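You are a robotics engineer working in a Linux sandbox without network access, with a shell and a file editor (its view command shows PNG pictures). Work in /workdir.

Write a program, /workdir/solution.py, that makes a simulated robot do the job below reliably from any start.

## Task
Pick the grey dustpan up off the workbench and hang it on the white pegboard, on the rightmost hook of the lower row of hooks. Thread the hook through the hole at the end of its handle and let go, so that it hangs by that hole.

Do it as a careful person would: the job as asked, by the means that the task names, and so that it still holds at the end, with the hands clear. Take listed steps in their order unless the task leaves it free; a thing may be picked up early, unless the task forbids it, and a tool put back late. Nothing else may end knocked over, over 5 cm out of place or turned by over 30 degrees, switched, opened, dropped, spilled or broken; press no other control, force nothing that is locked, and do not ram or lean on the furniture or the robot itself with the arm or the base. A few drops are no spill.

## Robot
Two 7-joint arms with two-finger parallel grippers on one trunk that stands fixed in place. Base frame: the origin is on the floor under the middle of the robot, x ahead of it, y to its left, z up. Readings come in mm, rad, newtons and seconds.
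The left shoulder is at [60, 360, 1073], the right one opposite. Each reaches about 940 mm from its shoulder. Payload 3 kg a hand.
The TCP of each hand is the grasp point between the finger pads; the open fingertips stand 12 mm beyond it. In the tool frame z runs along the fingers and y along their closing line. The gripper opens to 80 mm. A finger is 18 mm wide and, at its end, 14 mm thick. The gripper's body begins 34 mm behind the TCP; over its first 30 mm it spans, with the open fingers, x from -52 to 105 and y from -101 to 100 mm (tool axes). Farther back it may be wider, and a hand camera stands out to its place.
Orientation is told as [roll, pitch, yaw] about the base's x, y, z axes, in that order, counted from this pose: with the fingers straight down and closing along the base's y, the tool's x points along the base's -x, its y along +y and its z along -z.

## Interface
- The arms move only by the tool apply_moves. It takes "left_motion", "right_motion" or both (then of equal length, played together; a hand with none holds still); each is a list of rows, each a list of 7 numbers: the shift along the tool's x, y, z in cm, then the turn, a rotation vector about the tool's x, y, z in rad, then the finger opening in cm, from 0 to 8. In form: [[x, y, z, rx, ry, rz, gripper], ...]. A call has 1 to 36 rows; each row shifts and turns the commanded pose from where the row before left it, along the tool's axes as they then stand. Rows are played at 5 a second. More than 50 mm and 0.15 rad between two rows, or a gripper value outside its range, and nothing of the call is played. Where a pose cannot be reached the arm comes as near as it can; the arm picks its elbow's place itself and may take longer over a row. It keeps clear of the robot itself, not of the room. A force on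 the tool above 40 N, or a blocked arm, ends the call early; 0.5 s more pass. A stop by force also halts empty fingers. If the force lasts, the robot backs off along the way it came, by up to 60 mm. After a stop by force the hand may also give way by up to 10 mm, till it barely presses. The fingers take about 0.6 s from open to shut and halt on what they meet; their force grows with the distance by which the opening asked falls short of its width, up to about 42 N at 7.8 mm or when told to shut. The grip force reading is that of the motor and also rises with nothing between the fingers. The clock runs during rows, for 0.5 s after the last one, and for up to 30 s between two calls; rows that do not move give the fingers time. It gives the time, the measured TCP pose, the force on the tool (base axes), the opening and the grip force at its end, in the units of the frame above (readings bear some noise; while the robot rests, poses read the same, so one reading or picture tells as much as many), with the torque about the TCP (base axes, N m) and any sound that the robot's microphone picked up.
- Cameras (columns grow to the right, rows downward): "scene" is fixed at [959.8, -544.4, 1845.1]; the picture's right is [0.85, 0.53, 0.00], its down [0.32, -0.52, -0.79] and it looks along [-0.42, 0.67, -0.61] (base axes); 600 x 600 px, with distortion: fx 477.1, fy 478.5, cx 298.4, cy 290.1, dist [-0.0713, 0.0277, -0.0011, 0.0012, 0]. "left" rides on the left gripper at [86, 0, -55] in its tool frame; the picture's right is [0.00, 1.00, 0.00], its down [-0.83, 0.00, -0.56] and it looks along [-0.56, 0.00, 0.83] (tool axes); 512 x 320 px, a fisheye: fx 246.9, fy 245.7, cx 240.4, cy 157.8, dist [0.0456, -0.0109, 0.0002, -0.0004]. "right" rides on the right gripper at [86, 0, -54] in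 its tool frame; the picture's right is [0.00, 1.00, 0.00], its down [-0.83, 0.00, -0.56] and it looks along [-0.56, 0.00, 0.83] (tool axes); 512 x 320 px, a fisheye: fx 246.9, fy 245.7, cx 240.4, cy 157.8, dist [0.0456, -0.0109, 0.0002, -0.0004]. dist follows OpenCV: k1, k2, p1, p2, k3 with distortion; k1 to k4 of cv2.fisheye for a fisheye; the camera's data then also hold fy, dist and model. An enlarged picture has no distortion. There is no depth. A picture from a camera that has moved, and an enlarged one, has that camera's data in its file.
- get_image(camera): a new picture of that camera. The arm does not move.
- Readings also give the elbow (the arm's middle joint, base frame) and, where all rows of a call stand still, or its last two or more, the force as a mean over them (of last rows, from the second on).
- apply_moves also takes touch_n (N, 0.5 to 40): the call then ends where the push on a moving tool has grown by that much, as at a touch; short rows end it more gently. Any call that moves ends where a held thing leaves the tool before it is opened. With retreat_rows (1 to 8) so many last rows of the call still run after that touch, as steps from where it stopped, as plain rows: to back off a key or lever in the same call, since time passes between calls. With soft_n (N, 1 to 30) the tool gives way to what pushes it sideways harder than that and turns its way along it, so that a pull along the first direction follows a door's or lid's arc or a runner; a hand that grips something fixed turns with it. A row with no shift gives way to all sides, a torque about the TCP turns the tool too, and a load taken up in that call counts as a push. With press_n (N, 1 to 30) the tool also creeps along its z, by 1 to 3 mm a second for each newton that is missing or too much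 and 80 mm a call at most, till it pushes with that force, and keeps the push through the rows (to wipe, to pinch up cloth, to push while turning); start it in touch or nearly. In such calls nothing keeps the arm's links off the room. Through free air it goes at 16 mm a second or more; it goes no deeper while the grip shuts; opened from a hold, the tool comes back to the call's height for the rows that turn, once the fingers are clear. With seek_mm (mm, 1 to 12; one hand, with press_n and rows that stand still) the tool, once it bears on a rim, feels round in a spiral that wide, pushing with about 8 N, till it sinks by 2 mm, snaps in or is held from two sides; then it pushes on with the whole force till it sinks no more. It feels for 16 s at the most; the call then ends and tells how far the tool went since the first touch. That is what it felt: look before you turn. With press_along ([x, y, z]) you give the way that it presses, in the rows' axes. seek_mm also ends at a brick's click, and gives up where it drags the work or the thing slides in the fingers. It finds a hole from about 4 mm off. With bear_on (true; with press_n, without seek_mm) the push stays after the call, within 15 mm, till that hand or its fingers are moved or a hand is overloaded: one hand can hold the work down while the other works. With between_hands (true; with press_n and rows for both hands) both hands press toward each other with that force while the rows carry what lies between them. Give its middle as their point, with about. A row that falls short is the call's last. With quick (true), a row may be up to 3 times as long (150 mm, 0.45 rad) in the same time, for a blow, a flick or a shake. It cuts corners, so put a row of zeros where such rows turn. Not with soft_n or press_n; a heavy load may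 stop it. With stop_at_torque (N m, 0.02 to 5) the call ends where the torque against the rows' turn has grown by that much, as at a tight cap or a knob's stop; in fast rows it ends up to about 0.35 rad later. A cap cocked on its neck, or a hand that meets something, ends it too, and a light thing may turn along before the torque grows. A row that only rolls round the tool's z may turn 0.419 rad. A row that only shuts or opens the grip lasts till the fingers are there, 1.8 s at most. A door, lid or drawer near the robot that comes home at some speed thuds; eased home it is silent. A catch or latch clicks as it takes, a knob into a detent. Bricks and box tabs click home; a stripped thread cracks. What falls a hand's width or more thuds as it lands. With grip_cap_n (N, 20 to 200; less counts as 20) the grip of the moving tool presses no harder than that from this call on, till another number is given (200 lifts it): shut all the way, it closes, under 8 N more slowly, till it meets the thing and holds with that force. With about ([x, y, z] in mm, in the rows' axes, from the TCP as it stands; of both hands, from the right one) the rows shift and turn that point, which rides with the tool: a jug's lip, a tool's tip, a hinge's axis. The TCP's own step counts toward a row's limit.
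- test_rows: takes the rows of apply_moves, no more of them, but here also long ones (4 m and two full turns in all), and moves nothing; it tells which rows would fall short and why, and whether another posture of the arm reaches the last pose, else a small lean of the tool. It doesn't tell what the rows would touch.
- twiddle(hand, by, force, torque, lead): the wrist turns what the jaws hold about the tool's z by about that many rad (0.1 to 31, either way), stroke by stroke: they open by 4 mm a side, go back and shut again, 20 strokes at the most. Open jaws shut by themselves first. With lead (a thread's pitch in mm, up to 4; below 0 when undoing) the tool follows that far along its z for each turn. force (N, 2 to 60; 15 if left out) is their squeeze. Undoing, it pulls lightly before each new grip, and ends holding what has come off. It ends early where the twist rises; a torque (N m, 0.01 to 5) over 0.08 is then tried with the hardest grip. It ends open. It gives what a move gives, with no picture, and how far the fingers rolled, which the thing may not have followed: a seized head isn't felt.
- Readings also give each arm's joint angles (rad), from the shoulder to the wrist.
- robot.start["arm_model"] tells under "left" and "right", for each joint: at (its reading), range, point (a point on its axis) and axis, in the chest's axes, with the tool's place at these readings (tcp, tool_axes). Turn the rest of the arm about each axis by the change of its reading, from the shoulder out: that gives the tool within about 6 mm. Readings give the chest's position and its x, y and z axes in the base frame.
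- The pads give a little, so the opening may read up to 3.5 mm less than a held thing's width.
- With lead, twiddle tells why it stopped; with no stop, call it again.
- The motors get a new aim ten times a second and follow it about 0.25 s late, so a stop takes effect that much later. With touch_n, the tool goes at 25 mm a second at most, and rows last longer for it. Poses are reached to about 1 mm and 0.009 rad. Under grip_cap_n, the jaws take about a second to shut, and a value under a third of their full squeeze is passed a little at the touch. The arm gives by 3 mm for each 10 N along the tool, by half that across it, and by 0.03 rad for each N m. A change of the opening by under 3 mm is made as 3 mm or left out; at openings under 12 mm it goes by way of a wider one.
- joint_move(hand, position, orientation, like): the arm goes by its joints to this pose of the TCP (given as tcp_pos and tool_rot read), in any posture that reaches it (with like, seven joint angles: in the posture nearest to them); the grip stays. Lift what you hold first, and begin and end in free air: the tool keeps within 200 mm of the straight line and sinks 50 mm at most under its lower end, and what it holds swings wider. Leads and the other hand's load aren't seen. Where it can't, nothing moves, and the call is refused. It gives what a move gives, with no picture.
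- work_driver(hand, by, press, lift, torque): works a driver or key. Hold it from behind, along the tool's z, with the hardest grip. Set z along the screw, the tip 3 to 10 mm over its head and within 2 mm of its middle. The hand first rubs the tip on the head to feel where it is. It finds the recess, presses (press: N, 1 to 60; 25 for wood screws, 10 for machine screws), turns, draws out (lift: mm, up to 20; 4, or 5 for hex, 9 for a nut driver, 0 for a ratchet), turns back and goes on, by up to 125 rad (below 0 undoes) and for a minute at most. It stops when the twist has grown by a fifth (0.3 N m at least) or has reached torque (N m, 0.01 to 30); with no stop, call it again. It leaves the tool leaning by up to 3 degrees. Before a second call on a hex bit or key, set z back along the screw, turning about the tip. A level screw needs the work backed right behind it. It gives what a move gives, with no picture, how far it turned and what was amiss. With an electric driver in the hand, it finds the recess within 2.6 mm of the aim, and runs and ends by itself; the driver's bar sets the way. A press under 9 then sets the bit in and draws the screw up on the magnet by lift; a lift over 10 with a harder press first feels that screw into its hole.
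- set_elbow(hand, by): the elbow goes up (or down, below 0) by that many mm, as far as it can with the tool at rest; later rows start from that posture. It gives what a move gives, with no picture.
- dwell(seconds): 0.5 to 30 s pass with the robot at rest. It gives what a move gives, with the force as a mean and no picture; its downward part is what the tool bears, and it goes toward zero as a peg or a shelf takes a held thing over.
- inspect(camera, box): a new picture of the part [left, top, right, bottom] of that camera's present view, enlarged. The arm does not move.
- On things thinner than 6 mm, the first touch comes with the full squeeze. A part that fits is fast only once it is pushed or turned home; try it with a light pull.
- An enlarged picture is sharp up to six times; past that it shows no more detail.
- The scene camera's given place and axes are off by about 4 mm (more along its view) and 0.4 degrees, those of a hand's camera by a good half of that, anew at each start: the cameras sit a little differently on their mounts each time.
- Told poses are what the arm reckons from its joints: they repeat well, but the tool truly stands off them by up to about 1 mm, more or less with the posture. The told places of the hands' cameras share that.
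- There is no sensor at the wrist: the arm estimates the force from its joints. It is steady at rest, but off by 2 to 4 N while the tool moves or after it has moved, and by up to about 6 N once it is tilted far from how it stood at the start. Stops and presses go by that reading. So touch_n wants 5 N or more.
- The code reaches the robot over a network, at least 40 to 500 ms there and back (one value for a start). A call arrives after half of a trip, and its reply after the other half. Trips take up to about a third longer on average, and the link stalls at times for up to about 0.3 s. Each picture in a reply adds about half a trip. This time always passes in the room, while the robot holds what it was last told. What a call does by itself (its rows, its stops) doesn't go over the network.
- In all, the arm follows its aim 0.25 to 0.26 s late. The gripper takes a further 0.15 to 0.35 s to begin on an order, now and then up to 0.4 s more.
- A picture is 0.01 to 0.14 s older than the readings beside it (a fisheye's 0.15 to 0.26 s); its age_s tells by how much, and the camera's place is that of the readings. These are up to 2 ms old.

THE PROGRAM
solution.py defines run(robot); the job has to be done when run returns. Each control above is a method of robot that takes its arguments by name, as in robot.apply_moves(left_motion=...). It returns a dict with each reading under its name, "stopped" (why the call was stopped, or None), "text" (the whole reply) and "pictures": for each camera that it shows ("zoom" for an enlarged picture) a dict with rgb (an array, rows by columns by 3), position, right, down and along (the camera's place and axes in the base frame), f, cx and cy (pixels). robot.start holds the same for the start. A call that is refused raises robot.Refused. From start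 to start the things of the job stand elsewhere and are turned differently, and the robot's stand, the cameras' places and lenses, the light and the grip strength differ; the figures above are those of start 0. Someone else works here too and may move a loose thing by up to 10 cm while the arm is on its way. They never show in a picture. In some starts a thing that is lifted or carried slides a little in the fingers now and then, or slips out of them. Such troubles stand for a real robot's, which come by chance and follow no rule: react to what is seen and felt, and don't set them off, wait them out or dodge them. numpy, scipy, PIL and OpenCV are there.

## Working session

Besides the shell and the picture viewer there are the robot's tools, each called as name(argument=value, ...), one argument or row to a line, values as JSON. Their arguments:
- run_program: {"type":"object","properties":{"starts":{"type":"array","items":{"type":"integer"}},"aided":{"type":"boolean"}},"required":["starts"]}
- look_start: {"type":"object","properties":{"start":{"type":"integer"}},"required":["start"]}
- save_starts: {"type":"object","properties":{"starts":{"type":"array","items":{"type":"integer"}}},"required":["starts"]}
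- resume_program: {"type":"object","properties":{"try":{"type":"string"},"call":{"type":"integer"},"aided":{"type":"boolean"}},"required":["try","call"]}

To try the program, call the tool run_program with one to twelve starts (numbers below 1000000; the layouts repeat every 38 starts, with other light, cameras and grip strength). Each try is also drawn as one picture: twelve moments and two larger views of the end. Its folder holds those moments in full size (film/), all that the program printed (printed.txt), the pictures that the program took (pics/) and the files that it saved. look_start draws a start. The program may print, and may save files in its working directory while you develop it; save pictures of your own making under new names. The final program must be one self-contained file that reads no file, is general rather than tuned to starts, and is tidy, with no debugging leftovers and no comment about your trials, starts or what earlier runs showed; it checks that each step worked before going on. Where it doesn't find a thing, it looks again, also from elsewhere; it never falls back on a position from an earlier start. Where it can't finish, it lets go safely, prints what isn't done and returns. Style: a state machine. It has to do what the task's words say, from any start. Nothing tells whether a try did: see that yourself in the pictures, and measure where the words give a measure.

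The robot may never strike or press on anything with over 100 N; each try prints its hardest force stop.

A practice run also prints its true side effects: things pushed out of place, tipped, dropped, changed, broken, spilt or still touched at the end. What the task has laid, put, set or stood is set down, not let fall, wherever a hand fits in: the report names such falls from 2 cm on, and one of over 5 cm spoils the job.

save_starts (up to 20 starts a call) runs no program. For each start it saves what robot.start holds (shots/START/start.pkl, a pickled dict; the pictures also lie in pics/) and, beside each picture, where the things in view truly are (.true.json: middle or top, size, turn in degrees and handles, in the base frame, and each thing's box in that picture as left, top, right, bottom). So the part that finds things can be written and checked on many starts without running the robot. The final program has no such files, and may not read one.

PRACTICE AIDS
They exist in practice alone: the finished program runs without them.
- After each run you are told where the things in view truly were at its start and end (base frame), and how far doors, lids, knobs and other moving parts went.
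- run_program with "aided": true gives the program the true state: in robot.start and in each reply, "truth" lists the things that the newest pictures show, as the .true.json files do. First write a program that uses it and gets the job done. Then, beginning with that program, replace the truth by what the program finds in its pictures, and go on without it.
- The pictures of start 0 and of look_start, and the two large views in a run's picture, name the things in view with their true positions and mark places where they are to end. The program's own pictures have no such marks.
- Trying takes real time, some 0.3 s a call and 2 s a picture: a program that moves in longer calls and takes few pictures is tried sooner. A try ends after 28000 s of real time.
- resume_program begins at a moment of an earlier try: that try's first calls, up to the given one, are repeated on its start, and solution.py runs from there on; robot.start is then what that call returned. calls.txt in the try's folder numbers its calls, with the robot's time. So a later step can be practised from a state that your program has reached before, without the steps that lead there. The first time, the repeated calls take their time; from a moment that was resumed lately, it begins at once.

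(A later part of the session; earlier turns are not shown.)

```bash
cd /workdir && cat src/60_find.py
```

```text
# ------------------------------------------------------------------ outlines of the things

def handle_outline(step):
    xs, halves = np.array([(13.2, 2.25), (8.2, 9.0), (5.5, 10.15), (0, 10.3), (-25, 11.1), (-55, 11.7),
                           (-85, 11.75), (-110, 11.0)]).T
    return tube(np.outer(xs, (1, 0, HANDLE_SLOPE)), np.outer(halves, (0, 1, 1.05)), step)


def ring(radius, height, sides):
    angles = np.linspace(0, 2 * np.pi, sides + 1)
    return np.c_[radius * np.cos(angles), radius * np.sin(angles), np.full(sides + 1, height)]


def hole_outline():
    return np.vstack([edge(ring(HOLE, HOLE_DEPTH / 2, 20), 2),
                      edge([(-5.6, 4.5, 7.5), (-5.6, -4.5, 7.5), (5.1, -4.5, 7.5), (5.1, 4.5, 7.5),
                            (-5.6, 4.5, 7.5)], 2)])


def tray_outline(step):
    parts = [edge([(x, -120, PAN_FLOOR + z), (x, 120, PAN_FLOOR + z)], step) for x, z in ((PAN_LIP, 1), (PAN_RUBBER, 3))]
    for side in (1, -1):
        y = side * PAN_HALF
        parts += [edge([(PAN_BACK, y, PAN_RIM), (-163, y, PAN_RIM), (-315, y, -45)], step),
                  edge([(PAN_BACK, side * 15, -4), (PAN_BACK, y, -4)], step),
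                  edge([(PAN_BACK, y, PAN_FLOOR), (-315, y, PAN_FLOOR)], step, (0, side, 0)),
                  edge([(PAN_BACK, side * 15, PAN_FLOOR), (PAN_BACK, y, PAN_FLOOR)], step, X),
                  edge([(PAN_BACK, y, PAN_FLOOR), (PAN_BACK, y, PAN_RIM)], step, (1, side, 0))]
    return np.vstack(parts)


def hook_outline():
    parts = [edge([(-29, 82.3, -8.8), (-29, 82.3, 18.3), (6.7, 82.3, 18.3), (6.7, 82.3, -8.8), (-29, 82.3, -8.8)], 3.5)]
    for bend in (0 * X, -PRONG_GAP * X):
        parts += [tube([bend + 0.15 * TIP, bend + 0.95 * TIP], WIRE, 1.5),
                  tube([bend + 0.05 * ROOT, bend + 0.9 * ROOT], WIRE, 3),
                  edge([bend + TIP - 1.2 * X, bend + TIP + 1.2 * X], 1.2, -TIP),
                  edge(bend + apply(on_hook(TIP, 0, 0), ring(WIRE, 0, 6)), 0.8, TIP)]
    return np.vstack(parts)


PAN_FROM_AFAR = np.vstack([handle_outline(5), tray_outline(7)])
PAN_FROM_CLOSE = np.vstack([handle_outline(2), hole_outline(), tray_outline(5)])
HANDLE_END = PAN_FROM_CLOSE[PAN_FROM_CLOSE[:, 0] > -45]
HOOK_OUTLINE = hook_outline()


# ------------------------------------------------------------------ finding the pegboard and its hooks

PEG_PITCH = 25.4


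def peg_holes(view):
    """Dark dots that have a dot at the same distance above and below: their rays, and how near
    they are (one over the level distance), going by the pitch of a pegboard."""
    grey = np.log(view.rgb.mean(2) + 8)
    response = np.max([cv2.GaussianBlur(grey, (0, 0), 2.2 * s) - cv2.GaussianBlur(grey, (0, 0), s) for s in (1.4, 2.4)], 0)
    response = cv2.GaussianBlur(response, (0, 0), 1)
    peaks = np.argwhere((response > 0.025) & (response == ndimage.maximum_filter(response, 7)))[:, ::-1]
    peaks = peaks[view.inside(peaks, 4)]
    if len(peaks) < 30:
        return np.zeros((0, 3)), np.zeros(0)
    rays = view.rays(peaks)
    rays /= np.linalg.norm(rays[:, :2], axis=1, keepdims=True)
    steps = rays[spatial.cKDTree(rays).query(rays, 9)[1][:, 1:]] - rays[:, None]
    upright = np.linalg.norm(steps[..., :2], axis=2) < 0.15 * np.abs(steps[..., 2])
    up, down = (np.where(upright & (sign * steps[..., 2] > 0), sign * steps[..., 2], 9).min(1) for sign in (1, -1))
    even = (up + down < 1) & (np.abs(up - down) < 0.1 * (up + down))
    return rays[even], (up + down)[even] / 2 / PEG_PITCH


def find_board(views):
    """The board's frame, at the lowest and rightmost of its holes in view, and its width and height."""
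    rays, nearness = map(np.concatenate, zip(*map(peg_holes, views)))
    if len(rays) < 60:
        return None
    pairs = np.random.default_rng(0).integers(len(rays), size=(300, 2))
    planes = (np.linalg.pinv(rays[pairs, :2]) @ nearness[pairs, None])[..., 0]
    plane = planes[(np.abs(planes @ rays[:, :2].T / nearness - 1) < 0.05).sum(1).argmax()]
    for _ in range(5):
        on_board = np.abs(rays[:, :2] @ plane / nearness - 1) < 0.08
        plane = np.linalg.lstsq(rays[on_board, :2], nearness[on_board], rcond=None)[0]
    inward = unit([*plane, 0])
    frame = pose(np.array([np.cross(inward, Z), inward, Z]).T, views[0].place + inward / np.linalg.norm(plane))
    holes = apply(inverse(frame), views[0].place + rays[on_board] / (rays[on_board, :2] @ plane)[:, None])
    cells = np.unique(np.round(holes / PEG_PITCH), axis=0)
    holes = holes[spatial.cKDTree(cells).query_ball_point(holes / PEG_PITCH, 2.6, return_length=True) >= 7]
    if len(holes) < 60:
        return None
    low, high = np.sort(holes, axis=0)[[2, -3]]
    return frame @ shift(high[0], 0, low[2] - PEG_PITCH), high[0] - low[0], high[2] - low[2]


def off_pattern(views, board, xs, zs):
    """The board's face, squared up, less what repeats from hole to hole."""
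    points = apply(board, lattice(xs, [0], zs)).reshape(len(xs), len(zs), 3)
    period = round(PEG_PITCH / (xs[1] - xs[0]))
    face, sharpest = np.zeros(points.shape[:2], np.float32), 0
    for view in views:
        pixels = view.project(points)
        grey = sample(np.log(view.rgb.mean(2) + 8), pixels)
        pattern = np.median([np.roll(grey, (i * period, j * period), (0, 1))
                             for i in (-1, 0, 1) for j in (-1, 0, 1) if i or j], 0)
        sharpness = view.focal[0] * view.inside(pixels) * (0.5 + view.inside(pixels, 25))
        face = np.where(sharpness > sharpest, grey - pattern, face)
        sharpest = np.maximum(sharpest, sharpness)
    return cv2.GaussianBlur(face, (0, 0), 0.8)


def find_prongs(board, size, views):
    """Wires that stand out of the board and turn up at the end, seen from one place as lines darker
    than both their sides. Gives their bends' places in the board's frame."""
    cell = PEG_PITCH / 20
    xs, zs = np.arange(-size[0] - 100, 150, cell), np.arange(-100, size[1] + 150, cell)
    face = off_pattern(views, board, xs, zs)
    bends = lattice(xs[(xs > -size[0]) & (xs < 20)], [-HOOK_OUT], zs[(zs > 0) & (zs < size[1])])
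    wire = np.vstack([np.outer((1, 0.75, 0.5, 0.25), TIP), np.outer(np.linspace(0, 0.8, 9), ROOT)])
    eye = apply(inverse(board), views[0].place)
    sight = bends[:, None] + wire - eye
    pixels = ((eye - sight * eye[1] / sight[..., 1:2])[..., ::-2] - (zs[0], xs[0])) / cell
    along = np.diff(pixels, axis=1)
    middles, aside = pixels[:, 1:] - along / 2, unit(along)[..., ::-1] * (1, -1) * 2.4 * WIRE / cell
    darker = np.minimum(sample(face, middles + aside), sample(face, middles - aside)) - sample(face, middles)
    line = np.clip(darker / 0.12, -0.5, 1)
    score = np.minimum(line[:, :4].mean(1), line[:, 4:].mean(1)).reshape(len(np.unique(bends[:, 0])), -1)
    score = cv2.GaussianBlur(score, (0, 0), 0.7)
    return bends[((score == ndimage.maximum_filter(score, 11)) & (score > 0.48)).ravel()]


def last_of_lowest_row(prongs):
    """The rightmost prong of the lowest row, a row being two hooks or more at one height."""
    for height in np.sort(prongs[:, 2]):
        row = prongs[np.abs(prongs[:, 2] - height) < 20]
        if np.ptp(row[:, 0]) > 4 * PRONG_GAP:
            return row[row[:, 0].argmax()]
    return None


def fit_hook(hook, views):
    """The hook's frame and the error of the camera's mount, from close views, or None."""
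    def frames(values):
        moved = hook @ shift(*values[:3]) @ turn(Z, values[3])
        return [pose(pos=own) @ view.pose @ inverse(nudge(values[4:10])) @ inverse(view.pose) @ moved
                for view, own in zip(views, values[10:].reshape(-1, 3))]

    def misses(values, places):
        return np.concatenate([values / spread] + [(frame[:3, 3] - place) @ view.pose[:3, :3] * (3, 3, 0.3)
                                                   for frame, place, view in zip(frames(values), places, views)])

    spread = np.array([20, 20, 20, 0.02] + [2] * 3 + [0.004] * 3 + [0.5] * 3 * len(views))
    values, fits = np.zeros(len(spread)), []
    for search in ((28, 1.0, (-16, -8, 0, 8, 16)), (7, 0.5, (-3, 0, 3)), (4, 0.4, (0,))):
        places = [frame[:3, 3] + best_shift(HOOK_OUTLINE, view, frame, *search)
                  for view, frame in zip(views, frames(values))]
        start = optimize.least_squares(misses, values, x_scale=spread, loss="soft_l1", args=(places,)).x
        fits.append(fit_outline(HOOK_OUTLINE, views, frames, spread, (1, 0.8, 0.6, 0.5, 0.4, 0.4), start))
        values, shares = max(fits, key=lambda fit: fit[1].sum())
    print("hook", shares, values)  # DEV
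    if shares.min() < 0.45 or np.abs(values / spread).max() > 4:
        return None
    return hook @ shift(*values[:3]) @ turn(Z, values[3]), nudge(values[4:10])


# ------------------------------------------------------------------ finding what stands on the bench

def on_bench(x, y, yaw, height=0.0):
    return shift(x, y, BENCH_TOP + height) @ turn(Z, yaw)


def find_drill(views):
    """The drill's frame, from where the pictures show its green paint, or None."""
    rng = np.random.default_rng(0)
    origins, rays, painted = [], [], []
    for view in views:
        red, green, blue = np.moveaxis(cv2.GaussianBlur(view.rgb, (0, 0), 0.8) + 3, 2, 0)
        paint = ndimage.binary_opening(green > 1.035 * np.maximum(red, blue), iterations=2)
        if paint.sum() < 150:
            continue
        pixels = np.argwhere(ndimage.distance_transform_edt(~paint) < 25)[:, ::-1]
        pixels = pixels[rng.integers(len(pixels), size=int(np.clip(paint.sum(), 0, 3000)))]
        own = view.rays(pixels)
        free = ~view.hides(view.place + 600 * own)
        origins.append(np.tile(view.place, (free.sum(), 1)))
        rays.append(own[free])
        painted.append(paint[pixels[free, 1], pixels[free, 0]])
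    if not rays:
        return None
    order = rng.permutation(sum(map(len, rays)))
    origins, rays, painted = (np.concatenate(part)[order] for part in (origins, rays, painted))
    boxes = np.array(DRILL_GREEN + DRILL_GREY, np.float32).reshape(-1, 3, 2)

    def agreement(places, count):
        """For each place (x, y, yaw), the overlap of the paint with what would show there."""
        cos, sin = np.cos(places[:, 2:]), np.sin(places[:, 2:])
        x, y = origins[:count, 0] - places[:, :1], origins[:count, 1] - places[:, 1:2]
        dx, dy, dz = rays[:count].T
        starts = cos * x + sin * y, cos * y - sin * x, origins[None, :count, 2] - BENCH_TOP
        heads = cos * dx + sin * dy, cos * dy - sin * dx, dz[None]
        enter, leave = 0, np.inf
        for axis in range(3):
            low, high = ((boxes[:, axis, end, None, None] - starts[axis].astype(np.float32))
                         / (heads[axis] + 1e-9).astype(np.float32) for end in (0, 1))
            enter, leave = np.maximum(enter, np.minimum(low, high)), np.minimum(leave, np.maximum(low, high))
        hit = np.where(enter < leave, enter, np.inf)
        shows = hit[:2].min(0) < hit[2:].min(0)
        return (shows & painted[:count]).sum(1) / (shows | painted[:count]).sum(1)

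    places = lattice(np.arange(200, 1300, 50), np.arange(-1000, 1000, 50), np.arange(0, 360, 30) * DEG)
    places = places[np.argsort(-agreement(places, 250))[:40]]
    for spread, count, keep in ((25, 400, 20), (16, 700, 10), (10, 1500, 6), (6, 3000, 4), (3, 6000, 3), (2, 6000, 3)):
        places = np.vstack([places, np.repeat(places, 20, 0) + rng.normal(size=(20 * len(places), 3)) * (spread, spread, spread / 130)])
        scores = agreement(places, count)
        places = places[np.argsort(-scores)[:keep]]
    print("drill", scores.max())  # DEV
    return on_bench(*places[0]) if scores.max() > 0.45 else None


def things_on_bench(views, points, covered):
    """Which points of a level grid on the bench something lies on: they show no wood, yet have wood or
    what is known to cover it on both sides."""
    wood = covered.copy()
    for view in views:
        pixels = view.project(points)
        red, green, blue = np.moveaxis(sample(cv2.GaussianBlur(view.rgb, (0, 0), 1) + 3, pixels), 2, 0)
        wood |= view.inside(pixels) & (red > 1.35 * blue) & (green > 1.2 * blue) & (red < 1.6 * green)
    enclosed = ndimage.binary_closing(wood, np.ones((1, 20))) | ndimage.binary_closing(wood, np.ones((20, 1)))
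    return ndimage.binary_opening(enclosed & ~wood, np.ones((4, 4)))


# ------------------------------------------------------------------ finding the dustpan

def pan_guesses(views, count):
    """Likely frames of a dustpan that lies on the bench: where its edges, level by level, match the
    pictures as seen from straight above."""
    cell, corner, size = 4.0, np.array([0.0, -900.0]), (288, 432)
    xs, ys = (corner[i] + np.arange(2 * size[i]) * cell / 2 - cell / 4 for i in (0, 1))
    levels = np.array([PAN_FLOOR + 2, -25, -4])
    spectra = []
    for level in levels:
        points = lattice(xs, ys, [BENCH_TOP - PAN_FLOOR + level]).reshape(len(xs), len(ys), 3)
        total = 0
        for view in views:
            pixels = view.project(points)
            field = edge_field(slopes(sample(view.rgb, pixels), 1.0), 1.5) * view.inside(pixels, 3)[..., None]
            total = total + cv2.resize(field, size[::-1], interpolation=cv2.INTER_AREA)
        spectra.append(np.fft.fft2(-total[..., 0] + 1j * total[..., 1]))
    ends = seen_from(PAN_FROM_AFAR[~PAN_FROM_AFAR[:, 12:].any(1)], 1e4 * Z)[0] + PAN_MIDDLE
    level_of = np.abs(ends[:, 0, 2:] - levels).argmin(1)
    yaws = np.arange(0, 360, 3) * DEG
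    scores = []
    for yaw in yaws:
        turned = apply(turn(Z, yaw), ends)[..., :2]
        cells = np.round(turned.mean(1) / cell).astype(int)
        normals = doubled(unit(turned[:, 1] - turned[:, 0])) @ (-1, -1j)
        stencils = np.zeros((len(levels), *size), np.complex64)
        np.add.at(stencils, (level_of, cells[:, 0], cells[:, 1]), normals)
        scores.append(np.fft.ifft2((spectra * np.fft.fft2(stencils).conj()).sum(0)).real)
    scores = np.array(scores)
    peaks = np.argwhere(scores == ndimage.maximum_filter(scores, (5, 7, 7), mode="wrap"))
    peaks = peaks[np.argsort(-scores[tuple(peaks.T)])[:count]]
    return [on_bench(*(corner + cell * peak[1:]), yaws[peak[0]], -PAN_FLOOR) @ pose(pos=PAN_MIDDLE) for peak in peaks]


def looks_like_pan(view, pan):
    """Whether the tray is grey and the rubber lip darker than it."""
    colours = []
    for xs in ((-190, -225, -260), (-297, -312)):
        points = apply(pan, lattice(xs, np.linspace(-80, 80, 7), [PAN_FLOOR + 3]))
        points = points[view.shows(points) & ~view.hides(points)]
        if len(points) < 5:
            return False
        colours.append(np.median(sample(view.rgb, view.project(points)), 0))
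    tray, lip = colours
    return np.ptp(tray) < 0.3 * tray.max() and lip.sum() < 0.85 * tray.sum()


def fit_lying_pan(pan, views, outline, reaches):
    """Refines the frame of a dustpan that lies flat. Gives it and the share of its outline that is met."""
    def frames(values):
        return [pan @ shift(*values[:3]) @ turn(Z, values[3])] * len(views)

    values, shares = fit_outline(outline, views, frames, (15, 15, 3, 0.1), reaches)
    return frames(values)[0], shares


def find_pan(views):
    found = [fit_lying_pan(guess, views, PAN_FROM_AFAR, (5, 4, 3, 2, 2)) for guess in pan_guesses(views, 6)]
    found = [(pan, shares) for pan, shares in found if any(looks_like_pan(view, pan) for view in views)]
    print([s for _, s in found])  # DEV
    if not found:
        return None
    pan, shares = max(found, key=lambda pair: pair[1].sum())
    return pan if shares.max() > 0.45 else None


def sight_pan(pan, views):
    """The frame of the lying dustpan from close by, or None if it is no longer near the given one."""
    steps = np.arange(-15, 16, 3)
    start = likeliest(PAN_FROM_CLOSE, views, [pan @ pose(pos=step) for step in lattice(steps, steps, [0])], 1.5)
    pan, shares = fit_lying_pan(start, views, PAN_FROM_CLOSE, (3, 2, 1.5, 1, 0.7, 0.7))
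    print("lying", shares)  # DEV
    return pan if shares.min() > 0.42 else None


def fit_hanging_pan(hook, views):
    """The dustpan's frame if it hangs by its hole on the hook's right prong, else None."""
    start = likeliest(PAN_FROM_CLOSE, views, [
        hook @ on_hook(ROOT * part, swing * DEG, aside * DEG)
        for part in np.arange(0.04, 0.9, 0.06) for swing in (46, 51, 56, 61, 66) for aside in range(-2, 15, 2)], 2)
    values, shares = fit_outline(PAN_FROM_CLOSE, views, lambda v: [start @ nudge(v)] * len(views),
                                 (5, 5, 5, 0.15, 0.08, 0.08), (4, 3, 2, 1.5, 1, 0.8, 0.8))
    pan = start @ nudge(values)
    hole = apply(inverse(hook), pan[:3, 3])
    print("hanging", shares, hole, pan[2, :3])  # DEV
    on_wire = -5 < hole[1] < HOOK_OUT and np.linalg.norm(np.cross(hole, unit(ROOT))) < 6
    return pan if on_wire and shares.min() > 0.3 and shares.max() > 0.45 else None


def fit_held_pan(held, tool, views):
    """The dustpan's frame in the tool's, given where it was last. None if it isn't between the fingers."""
    def fit(start):
        values, shares = fit_outline(PAN_FROM_CLOSE, views, lambda v: [tool @ nudge(v) @ start] * len(views),
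                                     (8, 2, 8, 0.04, 0.15, 0.03), (2, 1.5, 1, 0.7, 0.5, 0.4))
        found = nudge(values) @ start
        return found, min(share_met(HANDLE_END, views[-1], tool @ found, 0.4), 1.3 * shares.mean())

    found, share = fit(held)
    if share < 0.7:
        slipped = [tool @ shift(0, 0, sunk) @ turn(Y, pivot * DEG) @ held @ shift(slide, 0, slide * HANDLE_SLOPE)
                   for sunk in (0, -4, 4, 8) for pivot in range(-20, 41, 4) for slide in range(-30, 16, 2)]
        other = fit(inverse(tool) @ likeliest(HANDLE_END, views[-1:], slipped, 0.8))
        found, share = max((found, share), other, key=lambda pair: pair[1])
    print("held", share)  # DEV
    return found if share > 0.45 else None


def past_handle(view, pan):
    """The view less what the handle covers: what is left lies beside it or shows through its hole."""
    def filled(points):
        corners = cv2.convexHull(np.round(view.project(apply(pan, points))).astype(np.int32))
        return cv2.fillConvexPoly(np.zeros(view.rgb.shape[:2], np.uint8), corners, 1)

    sides = seen_from(HANDLE_END, apply(inverse(pan), view.place))[0].reshape(-1, 3)
    through = filled(ring(HOLE, HOLE_DEPTH / 2, 20)) & filled(ring(HOLE, -HOLE_DEPTH / 2, 20))
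    return view.masked(ndimage.binary_erosion(through | ~filled(sides) & 1, iterations=5))


def sight_hook(hook, view, pan, reach):
    """The hook's frame as it shows past the held dustpan, within reach of where it was, or None."""
    view = past_handle(view, pan)
    start = best_shift(HOOK_OUTLINE, view, hook, reach, 0.3, (-2.5, 0, 2.5)) @ view.pose[:3, :3]

    def frames(values):
        return [pose(pos=view.pose[:3, :3] @ (start + values)) @ hook]

    values, shares = fit_outline(HOOK_OUTLINE, [view], frames, (1, 1, 1), (0.5, 0.4, 0.3, 0.3))
    print("sight", shares, start, values)  # DEV
    return frames(values)[0] if shares[0] > 0.25 else None
```

```bash
cd /workdir && cat src/70_rig.py src/75_room.py
```

```text
# ------------------------------------------------------------------ the robot

class Setback(Exception):
    """A step has not worked."""


class Dropped(Setback):
    """The dustpan has left the fingers."""


HANDLE_WIDTHS = (17.0, 27.0)
FULL_PER_EMPTY_GRIP = 1.27


class Rig:
    """The robot's controls in terms of poses, with the latest readings."""

    def __init__(self, robot):
        self.robot = robot
        self.reading = robot.start
        self.arms = {hand: Arm(robot.start, hand) for hand in HANDS}
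        self.aim = {hand: self.tool(hand) for hand in HANDS}
        self.opening = dict.fromkeys(HANDS, 80.0)
        self.mount_error = dict.fromkeys(HANDS + ("scene",), np.eye(4))
        self.holder = None

    def tool(self, hand):
        rot = Rotation.from_euler("xyz", self.reading[hand + "_tool_rot"]).as_matrix() @ FINGERS_DOWN
        return pose(rot, self.reading[hand + "_tcp_pos"])

    def joints(self, hand):
        return np.array(self.reading[hand + "_joint angles"])

    def width(self, hand):
        return self.reading[hand + "_gripper_width"]

    def force(self, hand):
        return np.array(self.reading[hand + "_ft_force"])

    def body(self, hand, with_camera=True):
        """Balls that cover the arm and its hand as they stand."""
        in_tool = np.vstack([HAND_BALLS if with_camera else HAND_BALLS[:-1], finger_balls(self.width(hand))])
        own = self.arms[hand].shape(self.joints(hand), in_tool[:0])
        return np.vstack([np.c_[own[0][0], own[1]], np.c_[apply(self.tool(hand), in_tool[:, :3]), in_tool[:, 3]]])

    def note(self, reading):
        self.reading = reading
        if self.holder and self.width(self.holder) < HANDLE_WIDTHS[0] - 4:
            self.aim[self.holder] = self.tool(self.holder)
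            self.holder = None
            raise Dropped("the dustpan slipped out of the fingers")

    def rest(self, seconds):
        self.note(self.robot.dwell(seconds=seconds))

    def follow(self, hand, poses, **options):
        """Plays one row for each pose. False if the arm was stopped or fell short."""
        steps = [inverse(a) @ b for a, b in zip([self.aim[hand], *poses], poses)]
        rows = [[float(v) for v in (*step[:3, 3] / 10, *rotvec(step[:3, :3]), self.opening[hand] / 10)]
                for step in steps]
        for first in range(0, len(rows), 36):
            self.note(self.robot.apply_moves(**{hand + "_motion": rows[first:first + 36]}, **options))
            self.aim[hand] = poses[min(first + 36, len(rows)) - 1]
            dist, angle = gap(self.aim[hand], self.tool(hand))
            if self.reading["stopped"] or dist > 12 or angle > 0.12:
                print("stopped:", self.reading["stopped"], dist, angle)  # DEV
                self.aim[hand] = self.tool(hand)
                return False
        return True

    def glide(self, hand, targets, step=30, angle=0.1, **options):
        """Goes straight from target to target, in rows of at most this step and angle."""
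        corners = [self.aim[hand], *np.reshape(targets, (-1, 4, 4))]
        return self.follow(hand, np.vstack([between(a, b, step, angle) for a, b in zip(corners, corners[1:])]), **options)

    def open_to(self, hand, opening):
        self.opening[hand] = opening
        if self.holder == hand:
            self.holder = None
        self.follow(hand, [self.aim[hand]] * 4)

    def squeeze(self, hand):
        """Shuts the fingers and gives their force."""
        self.opening[hand] = 0.0
        self.follow(hand, [self.aim[hand]] * 7)
        return self.reading[hand + "_gripper_force"]

    def swing(self, hand, path, target):
        """Goes along a path of postures that ends at the target pose. False if it did not get there."""
        arm = self.arms[hand]
        longest = 0.3 if self.holder == hand else 0.55
        pieces = np.vstack([np.linspace(a, b, 2 + int(np.abs(b - a).max() / longest))[1:]
                            for a, b in zip(path, path[1:])])
        poses = [*(arm.links(pieces[:-1])[:, 6] @ arm.tool), target]
        for posture, goal in zip(pieces, poses):
            angles = Rotation.from_matrix(goal[:3, :3] @ FINGERS_DOWN).as_euler("xyz")
            try:
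                self.note(self.robot.joint_move(hand=hand, position=goal[:3, 3].tolist(),
                                                orientation=angles.tolist(), like=posture.tolist()))
            except self.robot.Refused as refusal:
                print("refused", refusal)  # DEV
                return False
            self.aim[hand] = self.tool(hand)
            planned, reached = arm.shape(np.array([posture, self.joints(hand)]), HAND_BALLS)[0][:, 4:]
            if self.reading["stopped"] or np.linalg.norm(planned - reached, axis=1).max() > 45:
                print("swing stopped:", self.reading["stopped"], self.joints(hand), posture)  # DEV
                return False
        return True

    def view(self, camera, picture):
        cover = np.vstack([self.body(hand, with_camera=hand != camera) for hand in HANDS])
        return View(picture, cover, self.mount_error[camera])

    def picture(self, camera):
        return self.view(camera, self.robot.get_image(camera=camera)["pictures"][camera])

    def enlarge(self, camera, box):
        return self.view(camera, self.robot.inspect(camera=camera, box=[int(v) for v in box])["pictures"]["zoom"])

    def close_up(self, hand, points):
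        """The hand camera's whole picture at rest, and an enlarged one of the square round these points."""
        self.rest(0.5)
        whole = self.picture(hand)
        pixels = np.clip(whole.project(points), 0, whole.size)
        side = np.clip(np.ptp(pixels, axis=0).max(), 60, whole.size.min())
        corner = np.clip((pixels.min(0) + pixels.max(0) - side) / 2, 0, whole.size - side)
        return [whole, self.enlarge(hand, (*corner, *(corner + side)))]

    def panorama(self, hand):
        """Enlarged pictures of all that the hand's camera sees clear of the fingers."""
        self.rest(0.5)
        return [self.enlarge(hand, (left, 5, left + 205, 210)) for left in (0, 145, 290)]


# ------------------------------------------------------------------ choosing grips and ways

HOVER = 90.0
NARROW = 34.0
ABOVE = [shift(0, 0, height) for height in np.linspace(0, HOVER, 4)[1:]]
HANGING_GRIPS = [(along, lean * DEG) for along in (-75, -62) for lean in (15, 5, 25, 35)]
LEAST_LEAN = -2 * DEG
PAN_FOOTPRINT = np.vstack([lattice(np.linspace(PAN_LIP, PAN_BACK, 12), np.linspace(-PAN_HALF, PAN_HALF, 13), [PAN_FLOOR + 10]),
                           lattice(np.linspace(PAN_BACK, 13, 7), [-11, 11], [-20])])

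Pick = namedtuple("Pick", "hand grip postures way margin")


def other(hand):
    return HANDS[hand == "left"]


def sliding_grips():
    """Every grip on the handle, camera either way, that keeps the gripper's body off the dustpan."""
    grips = [grip_on_handle(along, lean * DEG) @ turn(Z, flip) for along in (-60, -30, -80)
             for flip in (0, np.pi) for lean in (10, -10, 30, -30)]
    return [grip for grip in grips
            if (box_distance(apply(grip, HAND_BALLS[:, :3]), PAN_BOXES) - HAND_BALLS[:, 3]).min() > 3]


def entry_swing(grip, lever):
    return np.clip(least_tilt(grip, 0.95 * lever) - SQUARE_TO_TIP, 3 * DEG, MOST_SWING)


def arrival(grip, lever):
    """The dustpan in the hook frame at the end of the carry, hanging steeply enough not to pivot."""
    return before_hook(max(least_tilt(grip, 0.72 * lever) - SQUARE_TO_TIP, entry_swing(grip, lever)))


class Room:
    """What has been found so far, and what the arms can do among it."""

    def __init__(self, rig):
        self.rig = rig
        self.drill = self.board = self.hook = self.pan = None
        self.bench_views = []
        self.lever = np.inf

    def space(self, hand, opening, load=None, near=()):
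        """The arm's surroundings, less those that it means to be near to ("bench", "pan", "hook", "arm")."""
        fixed = STAND_BOXES + UNSEEN_BOXES
        if not ("bench" in near and load is not None):
            fixed = fixed + [(200, 2000, -2000, 2000, 0, BENCH_TOP + (0 if "bench" in near else 20))]
        things = [(np.eye(4), fixed), (self.drill, DRILL_BOXES), (self.board, WALL_BOXES),
                  (self.hook, NEIGHBOUR_BOXES) if "hook" in near else (self.board, [HOOKS_BOX]),
                  (None if "pan" in near or load is not None else self.pan, PAN_BOXES)]
        neighbour = balls([0, 0, 0], 1) if "arm" in near else self.rig.body(other(hand))
        return Space(self.rig.arms[hand], [thing for thing in things if thing[0] is not None], neighbour,
                     opening, load, self.lever)

    def hanging_postures(self, hand, grip):
        """Postures at the end of the carry from which the arm can thread and let go, with their margins."""
        space = self.space(hand, HANDLE_WIDTHS[1], inverse(grip), ("hook", "arm"))
        swing = entry_swing(grip, self.lever)
        way = self.hook @ np.array([arrival(grip, self.lever), over_tip(15, swing), *threading(swing)[2::2]]) @ grip
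        q = space.postures(way[:1], 36, self.rig.joints(hand))[1]
        if not len(q):
            return q, np.zeros(0)
        return q, space.trace(q, [*way[1:], way[-1] @ shift(0, 0, -50)])[1]

    def taking_postures(self, hand, pans, grip, seeds):
        """Postures that hold the handle of each of these dustpans: which one, the posture, the posture
        over it and the margin of the way down."""
        space = self.space(hand, NARROW, None, ("bench", "pan", "arm"))
        index, q = space.postures(pans @ grip, seeds, self.rig.joints(hand))
        if not len(q):
            return index, q, q, np.zeros(0)
        return index, q, *space.trace(q, ABOVE @ (pans[index] @ grip)[:, None])

    def carrying_margin(self, hand, q, ways, grip):
        space = self.space(hand, HANDLE_WIDTHS[1], inverse(grip), ("bench", "arm"))
        return space.trace(q, ways @ grip)

    def plan_pick(self, hand):
        """The best way for this hand to take the dustpan so that it can hang it, or None."""
        arm, now = self.rig.arms[hand], self.rig.joints(hand)
        best, best_score = None, -np.inf
        for along, lean in HANGING_GRIPS:
            grip = grip_on_handle(along, lean)
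            _, q, hover, down = self.taking_postures(hand, self.pan[None], grip, 48)
            if not len(q) or entry_swing(grip, self.lever) >= MOST_SWING and along != HANGING_GRIPS[0][0]:
                continue
            wanted = least_tilt(grip, 0.75 * self.lever)
            for tilt in np.arange(wanted, -1e-6, -10 * DEG):
                kept = lean - max(least_tilt(grip, 0.88 * self.lever) - tilt, 0)
                if kept < LEAST_LEAN:
                    break
                lifted, up = self.carrying_margin(hand, q, self.pan @ raising(tilt), grip)
                up = np.minimum(up, down)
                hanging, there = self.hanging_postures(hand, grip_on_handle(along, kept)) if up.max() > 0 else ([], [])
                if not len(hanging):
                    continue
                margin = np.minimum(up[:, None], there)
                score = (margin + 0.2 * (up[:, None] + there) - 1.5 * spatial.distance.cdist(lifted, hanging)
                         - (2 * arm.awkwardness(hover) + np.linalg.norm(hover - now, axis=1))[:, None]
                         - 0.25 * (abs(kept - 14 * DEG) + wanted - tilt) / DEG - 0.2 * abs(along + 75))
                if score.max() > best_score:
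                    best_score, (row, column) = score.max(), np.unravel_index(score.argmax(), score.shape)
                    best = Pick(hand, grip, hover[[row]], raising(tilt), margin[row, column])
                    chosen = along, lean / DEG, tilt / DEG, wanted / DEG, hover[row], hanging[column]  # DEV
                if margin.max() >= AMPLE:
                    break
        print("pick", best and (best.margin, *chosen))  # DEV
        return best

    def slides(self):
        """Ways to slide the dustpan, shortest first, that meet nothing and keep its weight on the bench:
        between where it is and the drill's foot, reckoned along and across the wall."""
        weight = apply(self.pan, PAN_WEIGHT)
        middle = pose(self.board[:3, :3], (*weight[:2], BENCH_TOP))
        cells = np.arange(-500, 501, 10)
        grid = apply(middle, lattice(cells, cells, [0])).reshape(len(cells), len(cells), 3)
        covered = box_distance(apply(inverse(self.pan), grid + 40 * Z), PAN_BOXES) < 25
        borne = np.zeros((1, 3))
        drill = np.full(covered.shape, np.inf)
        if self.drill is not None:
            foot = DRILL_GREEN[0]
            borne = np.vstack([borne, apply(inverse(middle) @ self.drill, lattice(foot[:2], foot[2:4], [0]))])
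            drill = box_distance(apply(inverse(self.drill), grid + 10 * Z), [foot])
        things = things_on_bench(self.bench_views, grid, covered | (drill < 25))
        free = np.minimum(drill, 10 * ndimage.distance_transform_edt(~things) if things.any() else np.inf)
        free = np.minimum(free, 100).astype(np.float32)
        steps = np.arange(-200, 201, 25)
        moves = lattice(steps, steps, np.arange(-90, 91, 15) * DEG)
        moves = moves[((moves[:, :2] >= borne[:, :2].min(0)) & (moves[:, :2] <= borne[:, :2].max(0))).all(1)]
        moves = moves[np.argsort(np.linalg.norm(moves * (1, 1, 150), axis=1))]
        parts = np.linspace(0, 1, 9)
        ways = np.array([[shift(x * part, y * part, 0) @ turn(Z, yaw * part ** 2) for part in parts]
                         for x, y, yaw in moves]) @ inverse(middle) @ self.pan
        swept = np.einsum("wpab,kb->wpka", ways[..., :2, :3], PAN_FOOTPRINT) + ways[..., None, :2, 3]
        room = sample(free, (swept[..., ::-1] - cells[0]) / 10).min(2)
        return (middle @ ways)[(room >= np.minimum(room[:, :1] - 3 + 15 * parts, 15)).all(1)][1:]

    def plan_slide(self, hanger):
        """A way for either hand to slide the dustpan to where the hanging hand takes it well, or None."""
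        ways = self.slides()[:250]
        if not len(ways):
            return None
        grip = grip_on_handle(*HANGING_GRIPS[0])
        index, q, _, down = self.taking_postures(hanger, ways[:, -1], grip, 6)
        if not len(q):
            return None
        tilt = least_tilt(grip, 0.88 * self.lever)
        up = self.carrying_margin(hanger, q, ways[index, -1:] @ raising(tilt), grip)[1]
        worth = np.full(len(ways), -AMPLE)
        np.maximum.at(worth, index, np.minimum(up, down))
        starts = [(hand, grip, *self.taking_postures(hand, self.pan[None], grip, 12)[1:])
                  for hand in (hanger, other(hanger)) for grip in sliding_grips()]
        starts = sorted((start for start in starts if len(start[4])), key=lambda start: -start[4].max())[:8]
        best, best_score = None, 8
        for i in np.argsort(np.arange(len(ways)) / 40 - worth)[:6]:
            for hand, grip, q, hover, down in starts:
                way = np.array([*ways[i, 1:], ABOVE[-1] @ ways[i, -1]])
                along = self.space(hand, NARROW, None, ("bench", "pan", "arm")).trace(q, way @ grip)[1]
                score = np.minimum(np.minimum(down, along) + 4, worth[i]) - 0.7 * self.rig.arms[hand].awkwardness(hover)
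                if score.max() > best_score:
                    best_score = score.max() + 1
                    best = Pick(hand, grip, hover[[score.argmax()]], inverse(self.pan) @ ways[i, 1:], score.max())
        print("slide", len(ways), worth.max(), best and (best.hand, best.margin, best.grip[:3], apply(best.way[-1], PAN_WEIGHT) - PAN_WEIGHT, rotvec(best.way[-1][:3, :3]) / DEG))  # DEV
        return best
```

```bash
cd /workdir && cat dev/env.py dev/t27.py dev/aided0.py dev/x.py dev/m.py; ls runs shots | head -120
```

```text
import glob,sys,pickle,json,time
_src=''.join(open(f).read() for f in sorted(glob.glob('/workdir/src/*.py')))
exec(compile(_src,'/workdir/solution_all.py','exec'))
sys.path.insert(0,'/workdir/dev')
import lib
np.set_printoptions(precision=2,suppress=True,linewidth=170)
def true_frames(s,T=None):
    T=T or lib.truth(s); o,B=lib.roomframe(T); room=pose(B.T,o)
    hook=room@shift(11,-26.7,1401); drill=room@shift(432,-319,880)
    d=T['dustpan']; c=np.array(d['centre']); pan=pose(pos=(c[0],c[1],932))@turn(Z,d['yaw']*DEG+np.pi)@shift(155.5,0,0)
    return hook,drill,pan,room
def V(path): return View(lib.loadpic(path))
def show(items,cols,w,out='/workdir/dev/a.jpg'):
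    I=[]
    for it in items:
        v=it[0]; k=w/v.size[0]; im=cv2.resize(np.clip(v.rgb[...,::-1],0,255).astype(np.uint8),None,fx=k,fy=k,interpolation=cv2.INTER_AREA if k<1 else cv2.INTER_CUBIC)
        for e in it[1:]:
            if isinstance(e,str): cv2.putText(im,e,(3,14),0,.5,(0,255,255),1); continue
            if isinstance(e,tuple):
                m,n,s=drawn(e[0],v,e[1]); P=m[s]; col=e[2] if len(e)>2 else (0,0,255)
            else: P=e; col=(0,255,0)
            for p in P:
                if np.abs(p).max()<5000: cv2.circle(im,tuple(int(x) for x in((p+.5)*k-.5)*16),18,col,-1,cv2.LINE_AA,4)
        I.append(im)
    rows=[]
    for k in range(0,len(I),cols):
        r=I[k:k+cols]; h=max(i.shape[0] for i in r); r=np.hstack([np.pad(i,((0,h-i.shape[0]),(0,0),(0,0))) for i in r]); rows.append(np.pad(r,((0,0),(0,cols*w-r.shape[1]),(0,0))))
    cv2.imwrite(out,np.vstack(rows),[1,88])
def zooms(run): return sorted(glob.glob(f'/workdir/runs/{run}/pics/*_zoom.png'))
def start_views(s):
    st=lib.start(s); cov={}
    for h in HANDS:
        c,r,_=Arm(st,h).shape(np.array(st[h+'_joint angles']),np.vstack([HAND_BALLS[:-1],finger_balls(80)])); cov[h]=np.c_[c[0],r]
    cov=np.vstack(list(cov.values()))
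    return [View(st['pictures'][c],cov) for c in('scene','left','right')]
def err(a,b):
    r=inverse(a)@b; return np.r_[r[:3,3],np.degrees(np.arctan2(r[1,0],r[0,0]))]
from env import *
import io,contextlib,types
from multiprocessing import Pool
cv2.setNumThreads(1)
def mk(s,F):
    st=lib.start(s); rig=Rig(types.SimpleNamespace(start=st)); R=Room(rig); R.hook,R.drill,R.pan,_=true_frames(s); R.pan=R.pan@shift(1.5,0,0); R.board=R.hook@shift(75,83,-292); R.lever=4*F
    R.bench_views=[rig.view(c,st['pictures'][c]) for c in('scene',*HANDS)]
    return R,min(HANDS,key=lambda h:np.linalg.norm(rig.arms[h].shoulder-R.hook[:3,3]))
def f(a):
    s,F=a; R,hand=mk(s,F)
    with contextlib.redirect_stdout(io.StringIO()) as b:
        t=time.time(); p=R.plan_pick(hand); t1=time.time()
        if p is None or p.margin<8:
            sl=R.plan_slide(hand)
            if sl: R.pan=R.pan@sl.way[-1]; R.plan_pick(hand)
    import re
    return f'{s} F{F} {t1-t:.0f}s {time.time()-t1:.0f}s '+re.sub(r'(\.\d)\d+',r'\1',re.sub(r'np.float\d+|array|[\n(),\[\]]',' ',b.getvalue())).replace('   ',' ').replace('  ',' ').replace('  ',' ')
if __name__=='__main__':
  with Pool(2) as P:
    for l in P.imap(f,[(int(s),F) for s in sys.argv[1:] for F in(20,36)]): print(l)


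GRIPS = [(along, lean * DEG) for along in (-70, -60, -78) for lean in (15, 5, 25)]
HOVER = 90.0
class Job:
    def __init__(self, robot):
        self.rig = Rig(robot)
        T={t['name']:t for t in robot.start['truth']}
        self.T=T
        self.read_truth()
    def read_truth(self):
        for t in self.rig.robot.get_image(camera='scene').get('truth',[]): self.T[t['name']]=t
        h=self.T['bottom right pegboard hook']; room=pose(pos=(*h['top'][:2],0))@turn(Z,h['yaw']*DEG)
        self.hook=room@shift(11,-26.7,1401); self.drill=room@shift(432,-319,880)
        d=self.T['dustpan']; c=d['centre']; self.pan=pose(pos=(c[0],c[1],932))@turn(Z,d['yaw']*DEG+np.pi)@shift(157,0,0)
    def space(self, hand, opening, load=None, pan=True, hooks=True):
        rig=self.rig; other=HANDS[hand=='left']
        c,r,_=rig.arms[other].shape(rig.joints(other),np.vstack([HAND_BALLS,finger_balls(80)]))
        wall=[SHELF_BOX,(-3000,-800,-2000,400,-1400,1000),(-2000,2000,HOOK_OUT-3,400,-1400,1000)]
        if hooks: wall.append((-800,60,-14,HOOK_OUT,-215,500))
        obs=[(self.drill,DRILL_BOXES),(self.hook,wall),(np.eye(4),STAND_BOXES+UNSEEN_BOXES+[(200,2000,-2000,2000,0,880)])]
        if pan and load is None: obs.append((self.pan,PAN_BOXES))
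        return Space(rig.arms[hand],obs,np.c_[c[0],r],opening,load)
    def travel(self,hand,target,goals=None,load=None):
        rig=self.rig
        for attempt in range(3):
            sp=self.space(hand,rig.width(hand),load); q=rig.joints(hand); t0=time.time()
            if goals is None:
                _,g=sp.postures([target],24,q); sc=np.minimum(sp.clearance(g),50)/25+np.minimum(sp.arm.slack(g),.3)*5-np.linalg.norm(g-q,axis=1); g=g[np.argsort(-sc)]
            else: g=goals
            for goal in g[:3]:
                path=sp.route(q,goal)
                print('route',None if path is None else len(path),np.round(goal-q,2),round(time.time()-t0,1))
                if path is not None: break
            else: raise Setback('no route')
            if rig.swing(hand,path,target): return
            if load is not None and rig.width(hand)<10: raise Dropped()
        raise Setback('travel')
    def hang_options(self,hand,grip,aside):
        sp=self.space(hand,22,inverse(grip),hooks=False); sp.other=np.array([[0,0,0,1.]])
        way=[self.hook@p@grip for p in [START(aside),over_tip(15,aside)]+threading(aside)]
        way=np.array(way+[way[-1]@shift(0,0,-50)])
        _,q=sp.postures(way[:1],30)
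        if not len(q): return q,np.zeros(0)
        _,sl,rm=sp.trace(q,np.tile(way,(len(q),1,1,1)))
        return q,np.minimum.reduce([sl*100,rm[0]-15,np.full(len(q),25)])
    def pick_options(self,hand):
        sp=self.space(hand,40,pan=False); sp.other=np.array([[0,0,0,1.]])
        tg=[self.pan@grip_on_handle(*g) for g in GRIPS]
        idx,q=sp.postures(tg,24)
        if not len(q): return idx,q,np.zeros(0)
        ways=np.array([[shift(0,0,z)@tg[i] for z in np.linspace(0,HOVER,4)[1:]] for i in idx])
        q,sl,rm=sp.trace(q,ways)
        return idx,q,np.minimum.reduce([sl*100,rm[0]-15,rm[1]*1.5,np.full(len(q),25)])
def START(aside): return shift(0,-45,15)@over_tip(35,aside)
import time
def tilt(j,hand):
    j.read_truth(); c=np.array(j.T['dustpan']['centre']); return c
def run(robot):
    np.set_printoptions(precision=1,suppress=True,linewidth=170)
    j=Job(robot); rig=j.rig; hand='left'
    rig.set_fingers(hand,40)
    for along,lean,deep,roll in TRIALS:
        j.read_truth(); pan=j.pan@shift(-1.5,0,0); grip=shift(0,0,-deep)@grip_on_handle(along,lean*DEG,roll*DEG)
        rig.glide(hand,shift(0,0,50)@pan@grip,20)
        if not rig.glide(hand,pan@grip,8,touch_n=10): print('touch',(inverse(pan)@rig.tool(hand))[:3,3])
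        rig.set_fingers(hand,0); rig.rest(.5); w=rig.width(hand)
        c0=apply(inverse(pan),tilt(j,hand))-(inverse(pan)@rig.tool(hand))[:3,3]
        rig.picture(hand)
        lip=np.array([PAN_LIP,0,PAN_FLOOR]); t0=(inverse(pan)@rig.aim[hand]); way=[]
        for a in np.arange(2,57,2)*DEG:
            p=t0.copy(); p[:3,3]=lip+apply(turn(Y,-a),t0[:3,3]-lip); way.append(pan@p)
        rig.follow(hand,way); rig.rest(1); out=[]
        for k in range(2):
            c1=apply(inverse(pan),tilt(j,hand))-(inverse(pan)@rig.tool(hand))[:3,3]
            out.append(np.degrees(np.arctan2(-c1[2],-c1[0])-np.arctan2(-c0[2],-c0[0]))); rig.rest(4)
        rig.picture(hand)
        print('TRIAL',along,lean,deep,roll,'width',w,'pivot',np.array(out),c0,c1,rig.force(hand))
        rig.follow(hand,way[::-1]+[pan@t0]); rig.set_fingers(hand,40); rig.glide(hand,shift(0,0,50)@rig.aim[hand],20)
TRIALS=[(-70,15,0,0),(-92,15,0,0),(-85,40,0,0),(-101,0,7,0),(-92,15,-6,0),(-92,15,6,0)]
import sys,glob,cv2,numpy as np
# montage: m.py cols size files...
cols=int(sys.argv[1]); w=int(sys.argv[2]); I=[]
for f in sys.argv[3:]:
    im=cv2.imread(f); im=cv2.resize(im,(w,int(w*im.shape[0]/im.shape[1])),interpolation=cv2.INTER_AREA); cv2.putText(im,'/'.join(f.split('/')[-3::2])[:-4],(3,14),0,.45,(0,255,255),1); I.append(im)
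rows=[]
for k in range(0,len(I),cols):
    r=I[k:k+cols]; h=max(i.shape[0] for i in r); r=[np.pad(i,((0,h-i.shape[0]),(0,0),(0,0))) for i in r]; r=np.hstack(r); rows.append(np.pad(r,((0,0),(0,cols*w-r.shape[1]),(0,0))))
cv2.imwrite('/workdir/dev/a.jpg',np.vstack(rows),[1,90])
runs:
002_start1
004_start0
005_start0
006_start0
007_start34
008_start34
009_start34
010_start34
011_start34
012_start0
013_start34
014_start0
014_start12
014_start5
015_start0
016_start1
016_start17
016_start2
017_start5
018_start5
019_start0
020_start0
020_start1
020_start10
020_start11
020_start2
020_start3
020_start4
020_start5
020_start6
020_start7
020_start8
020_start9
021_start5

shots:
0
1
10
11
12
13
14
15
16
17
18
19
2
20
21
22
23
24
25
26
27
28
29
3
30
31
32
33
34
35
36
37
4
5
6
7
8
9
```

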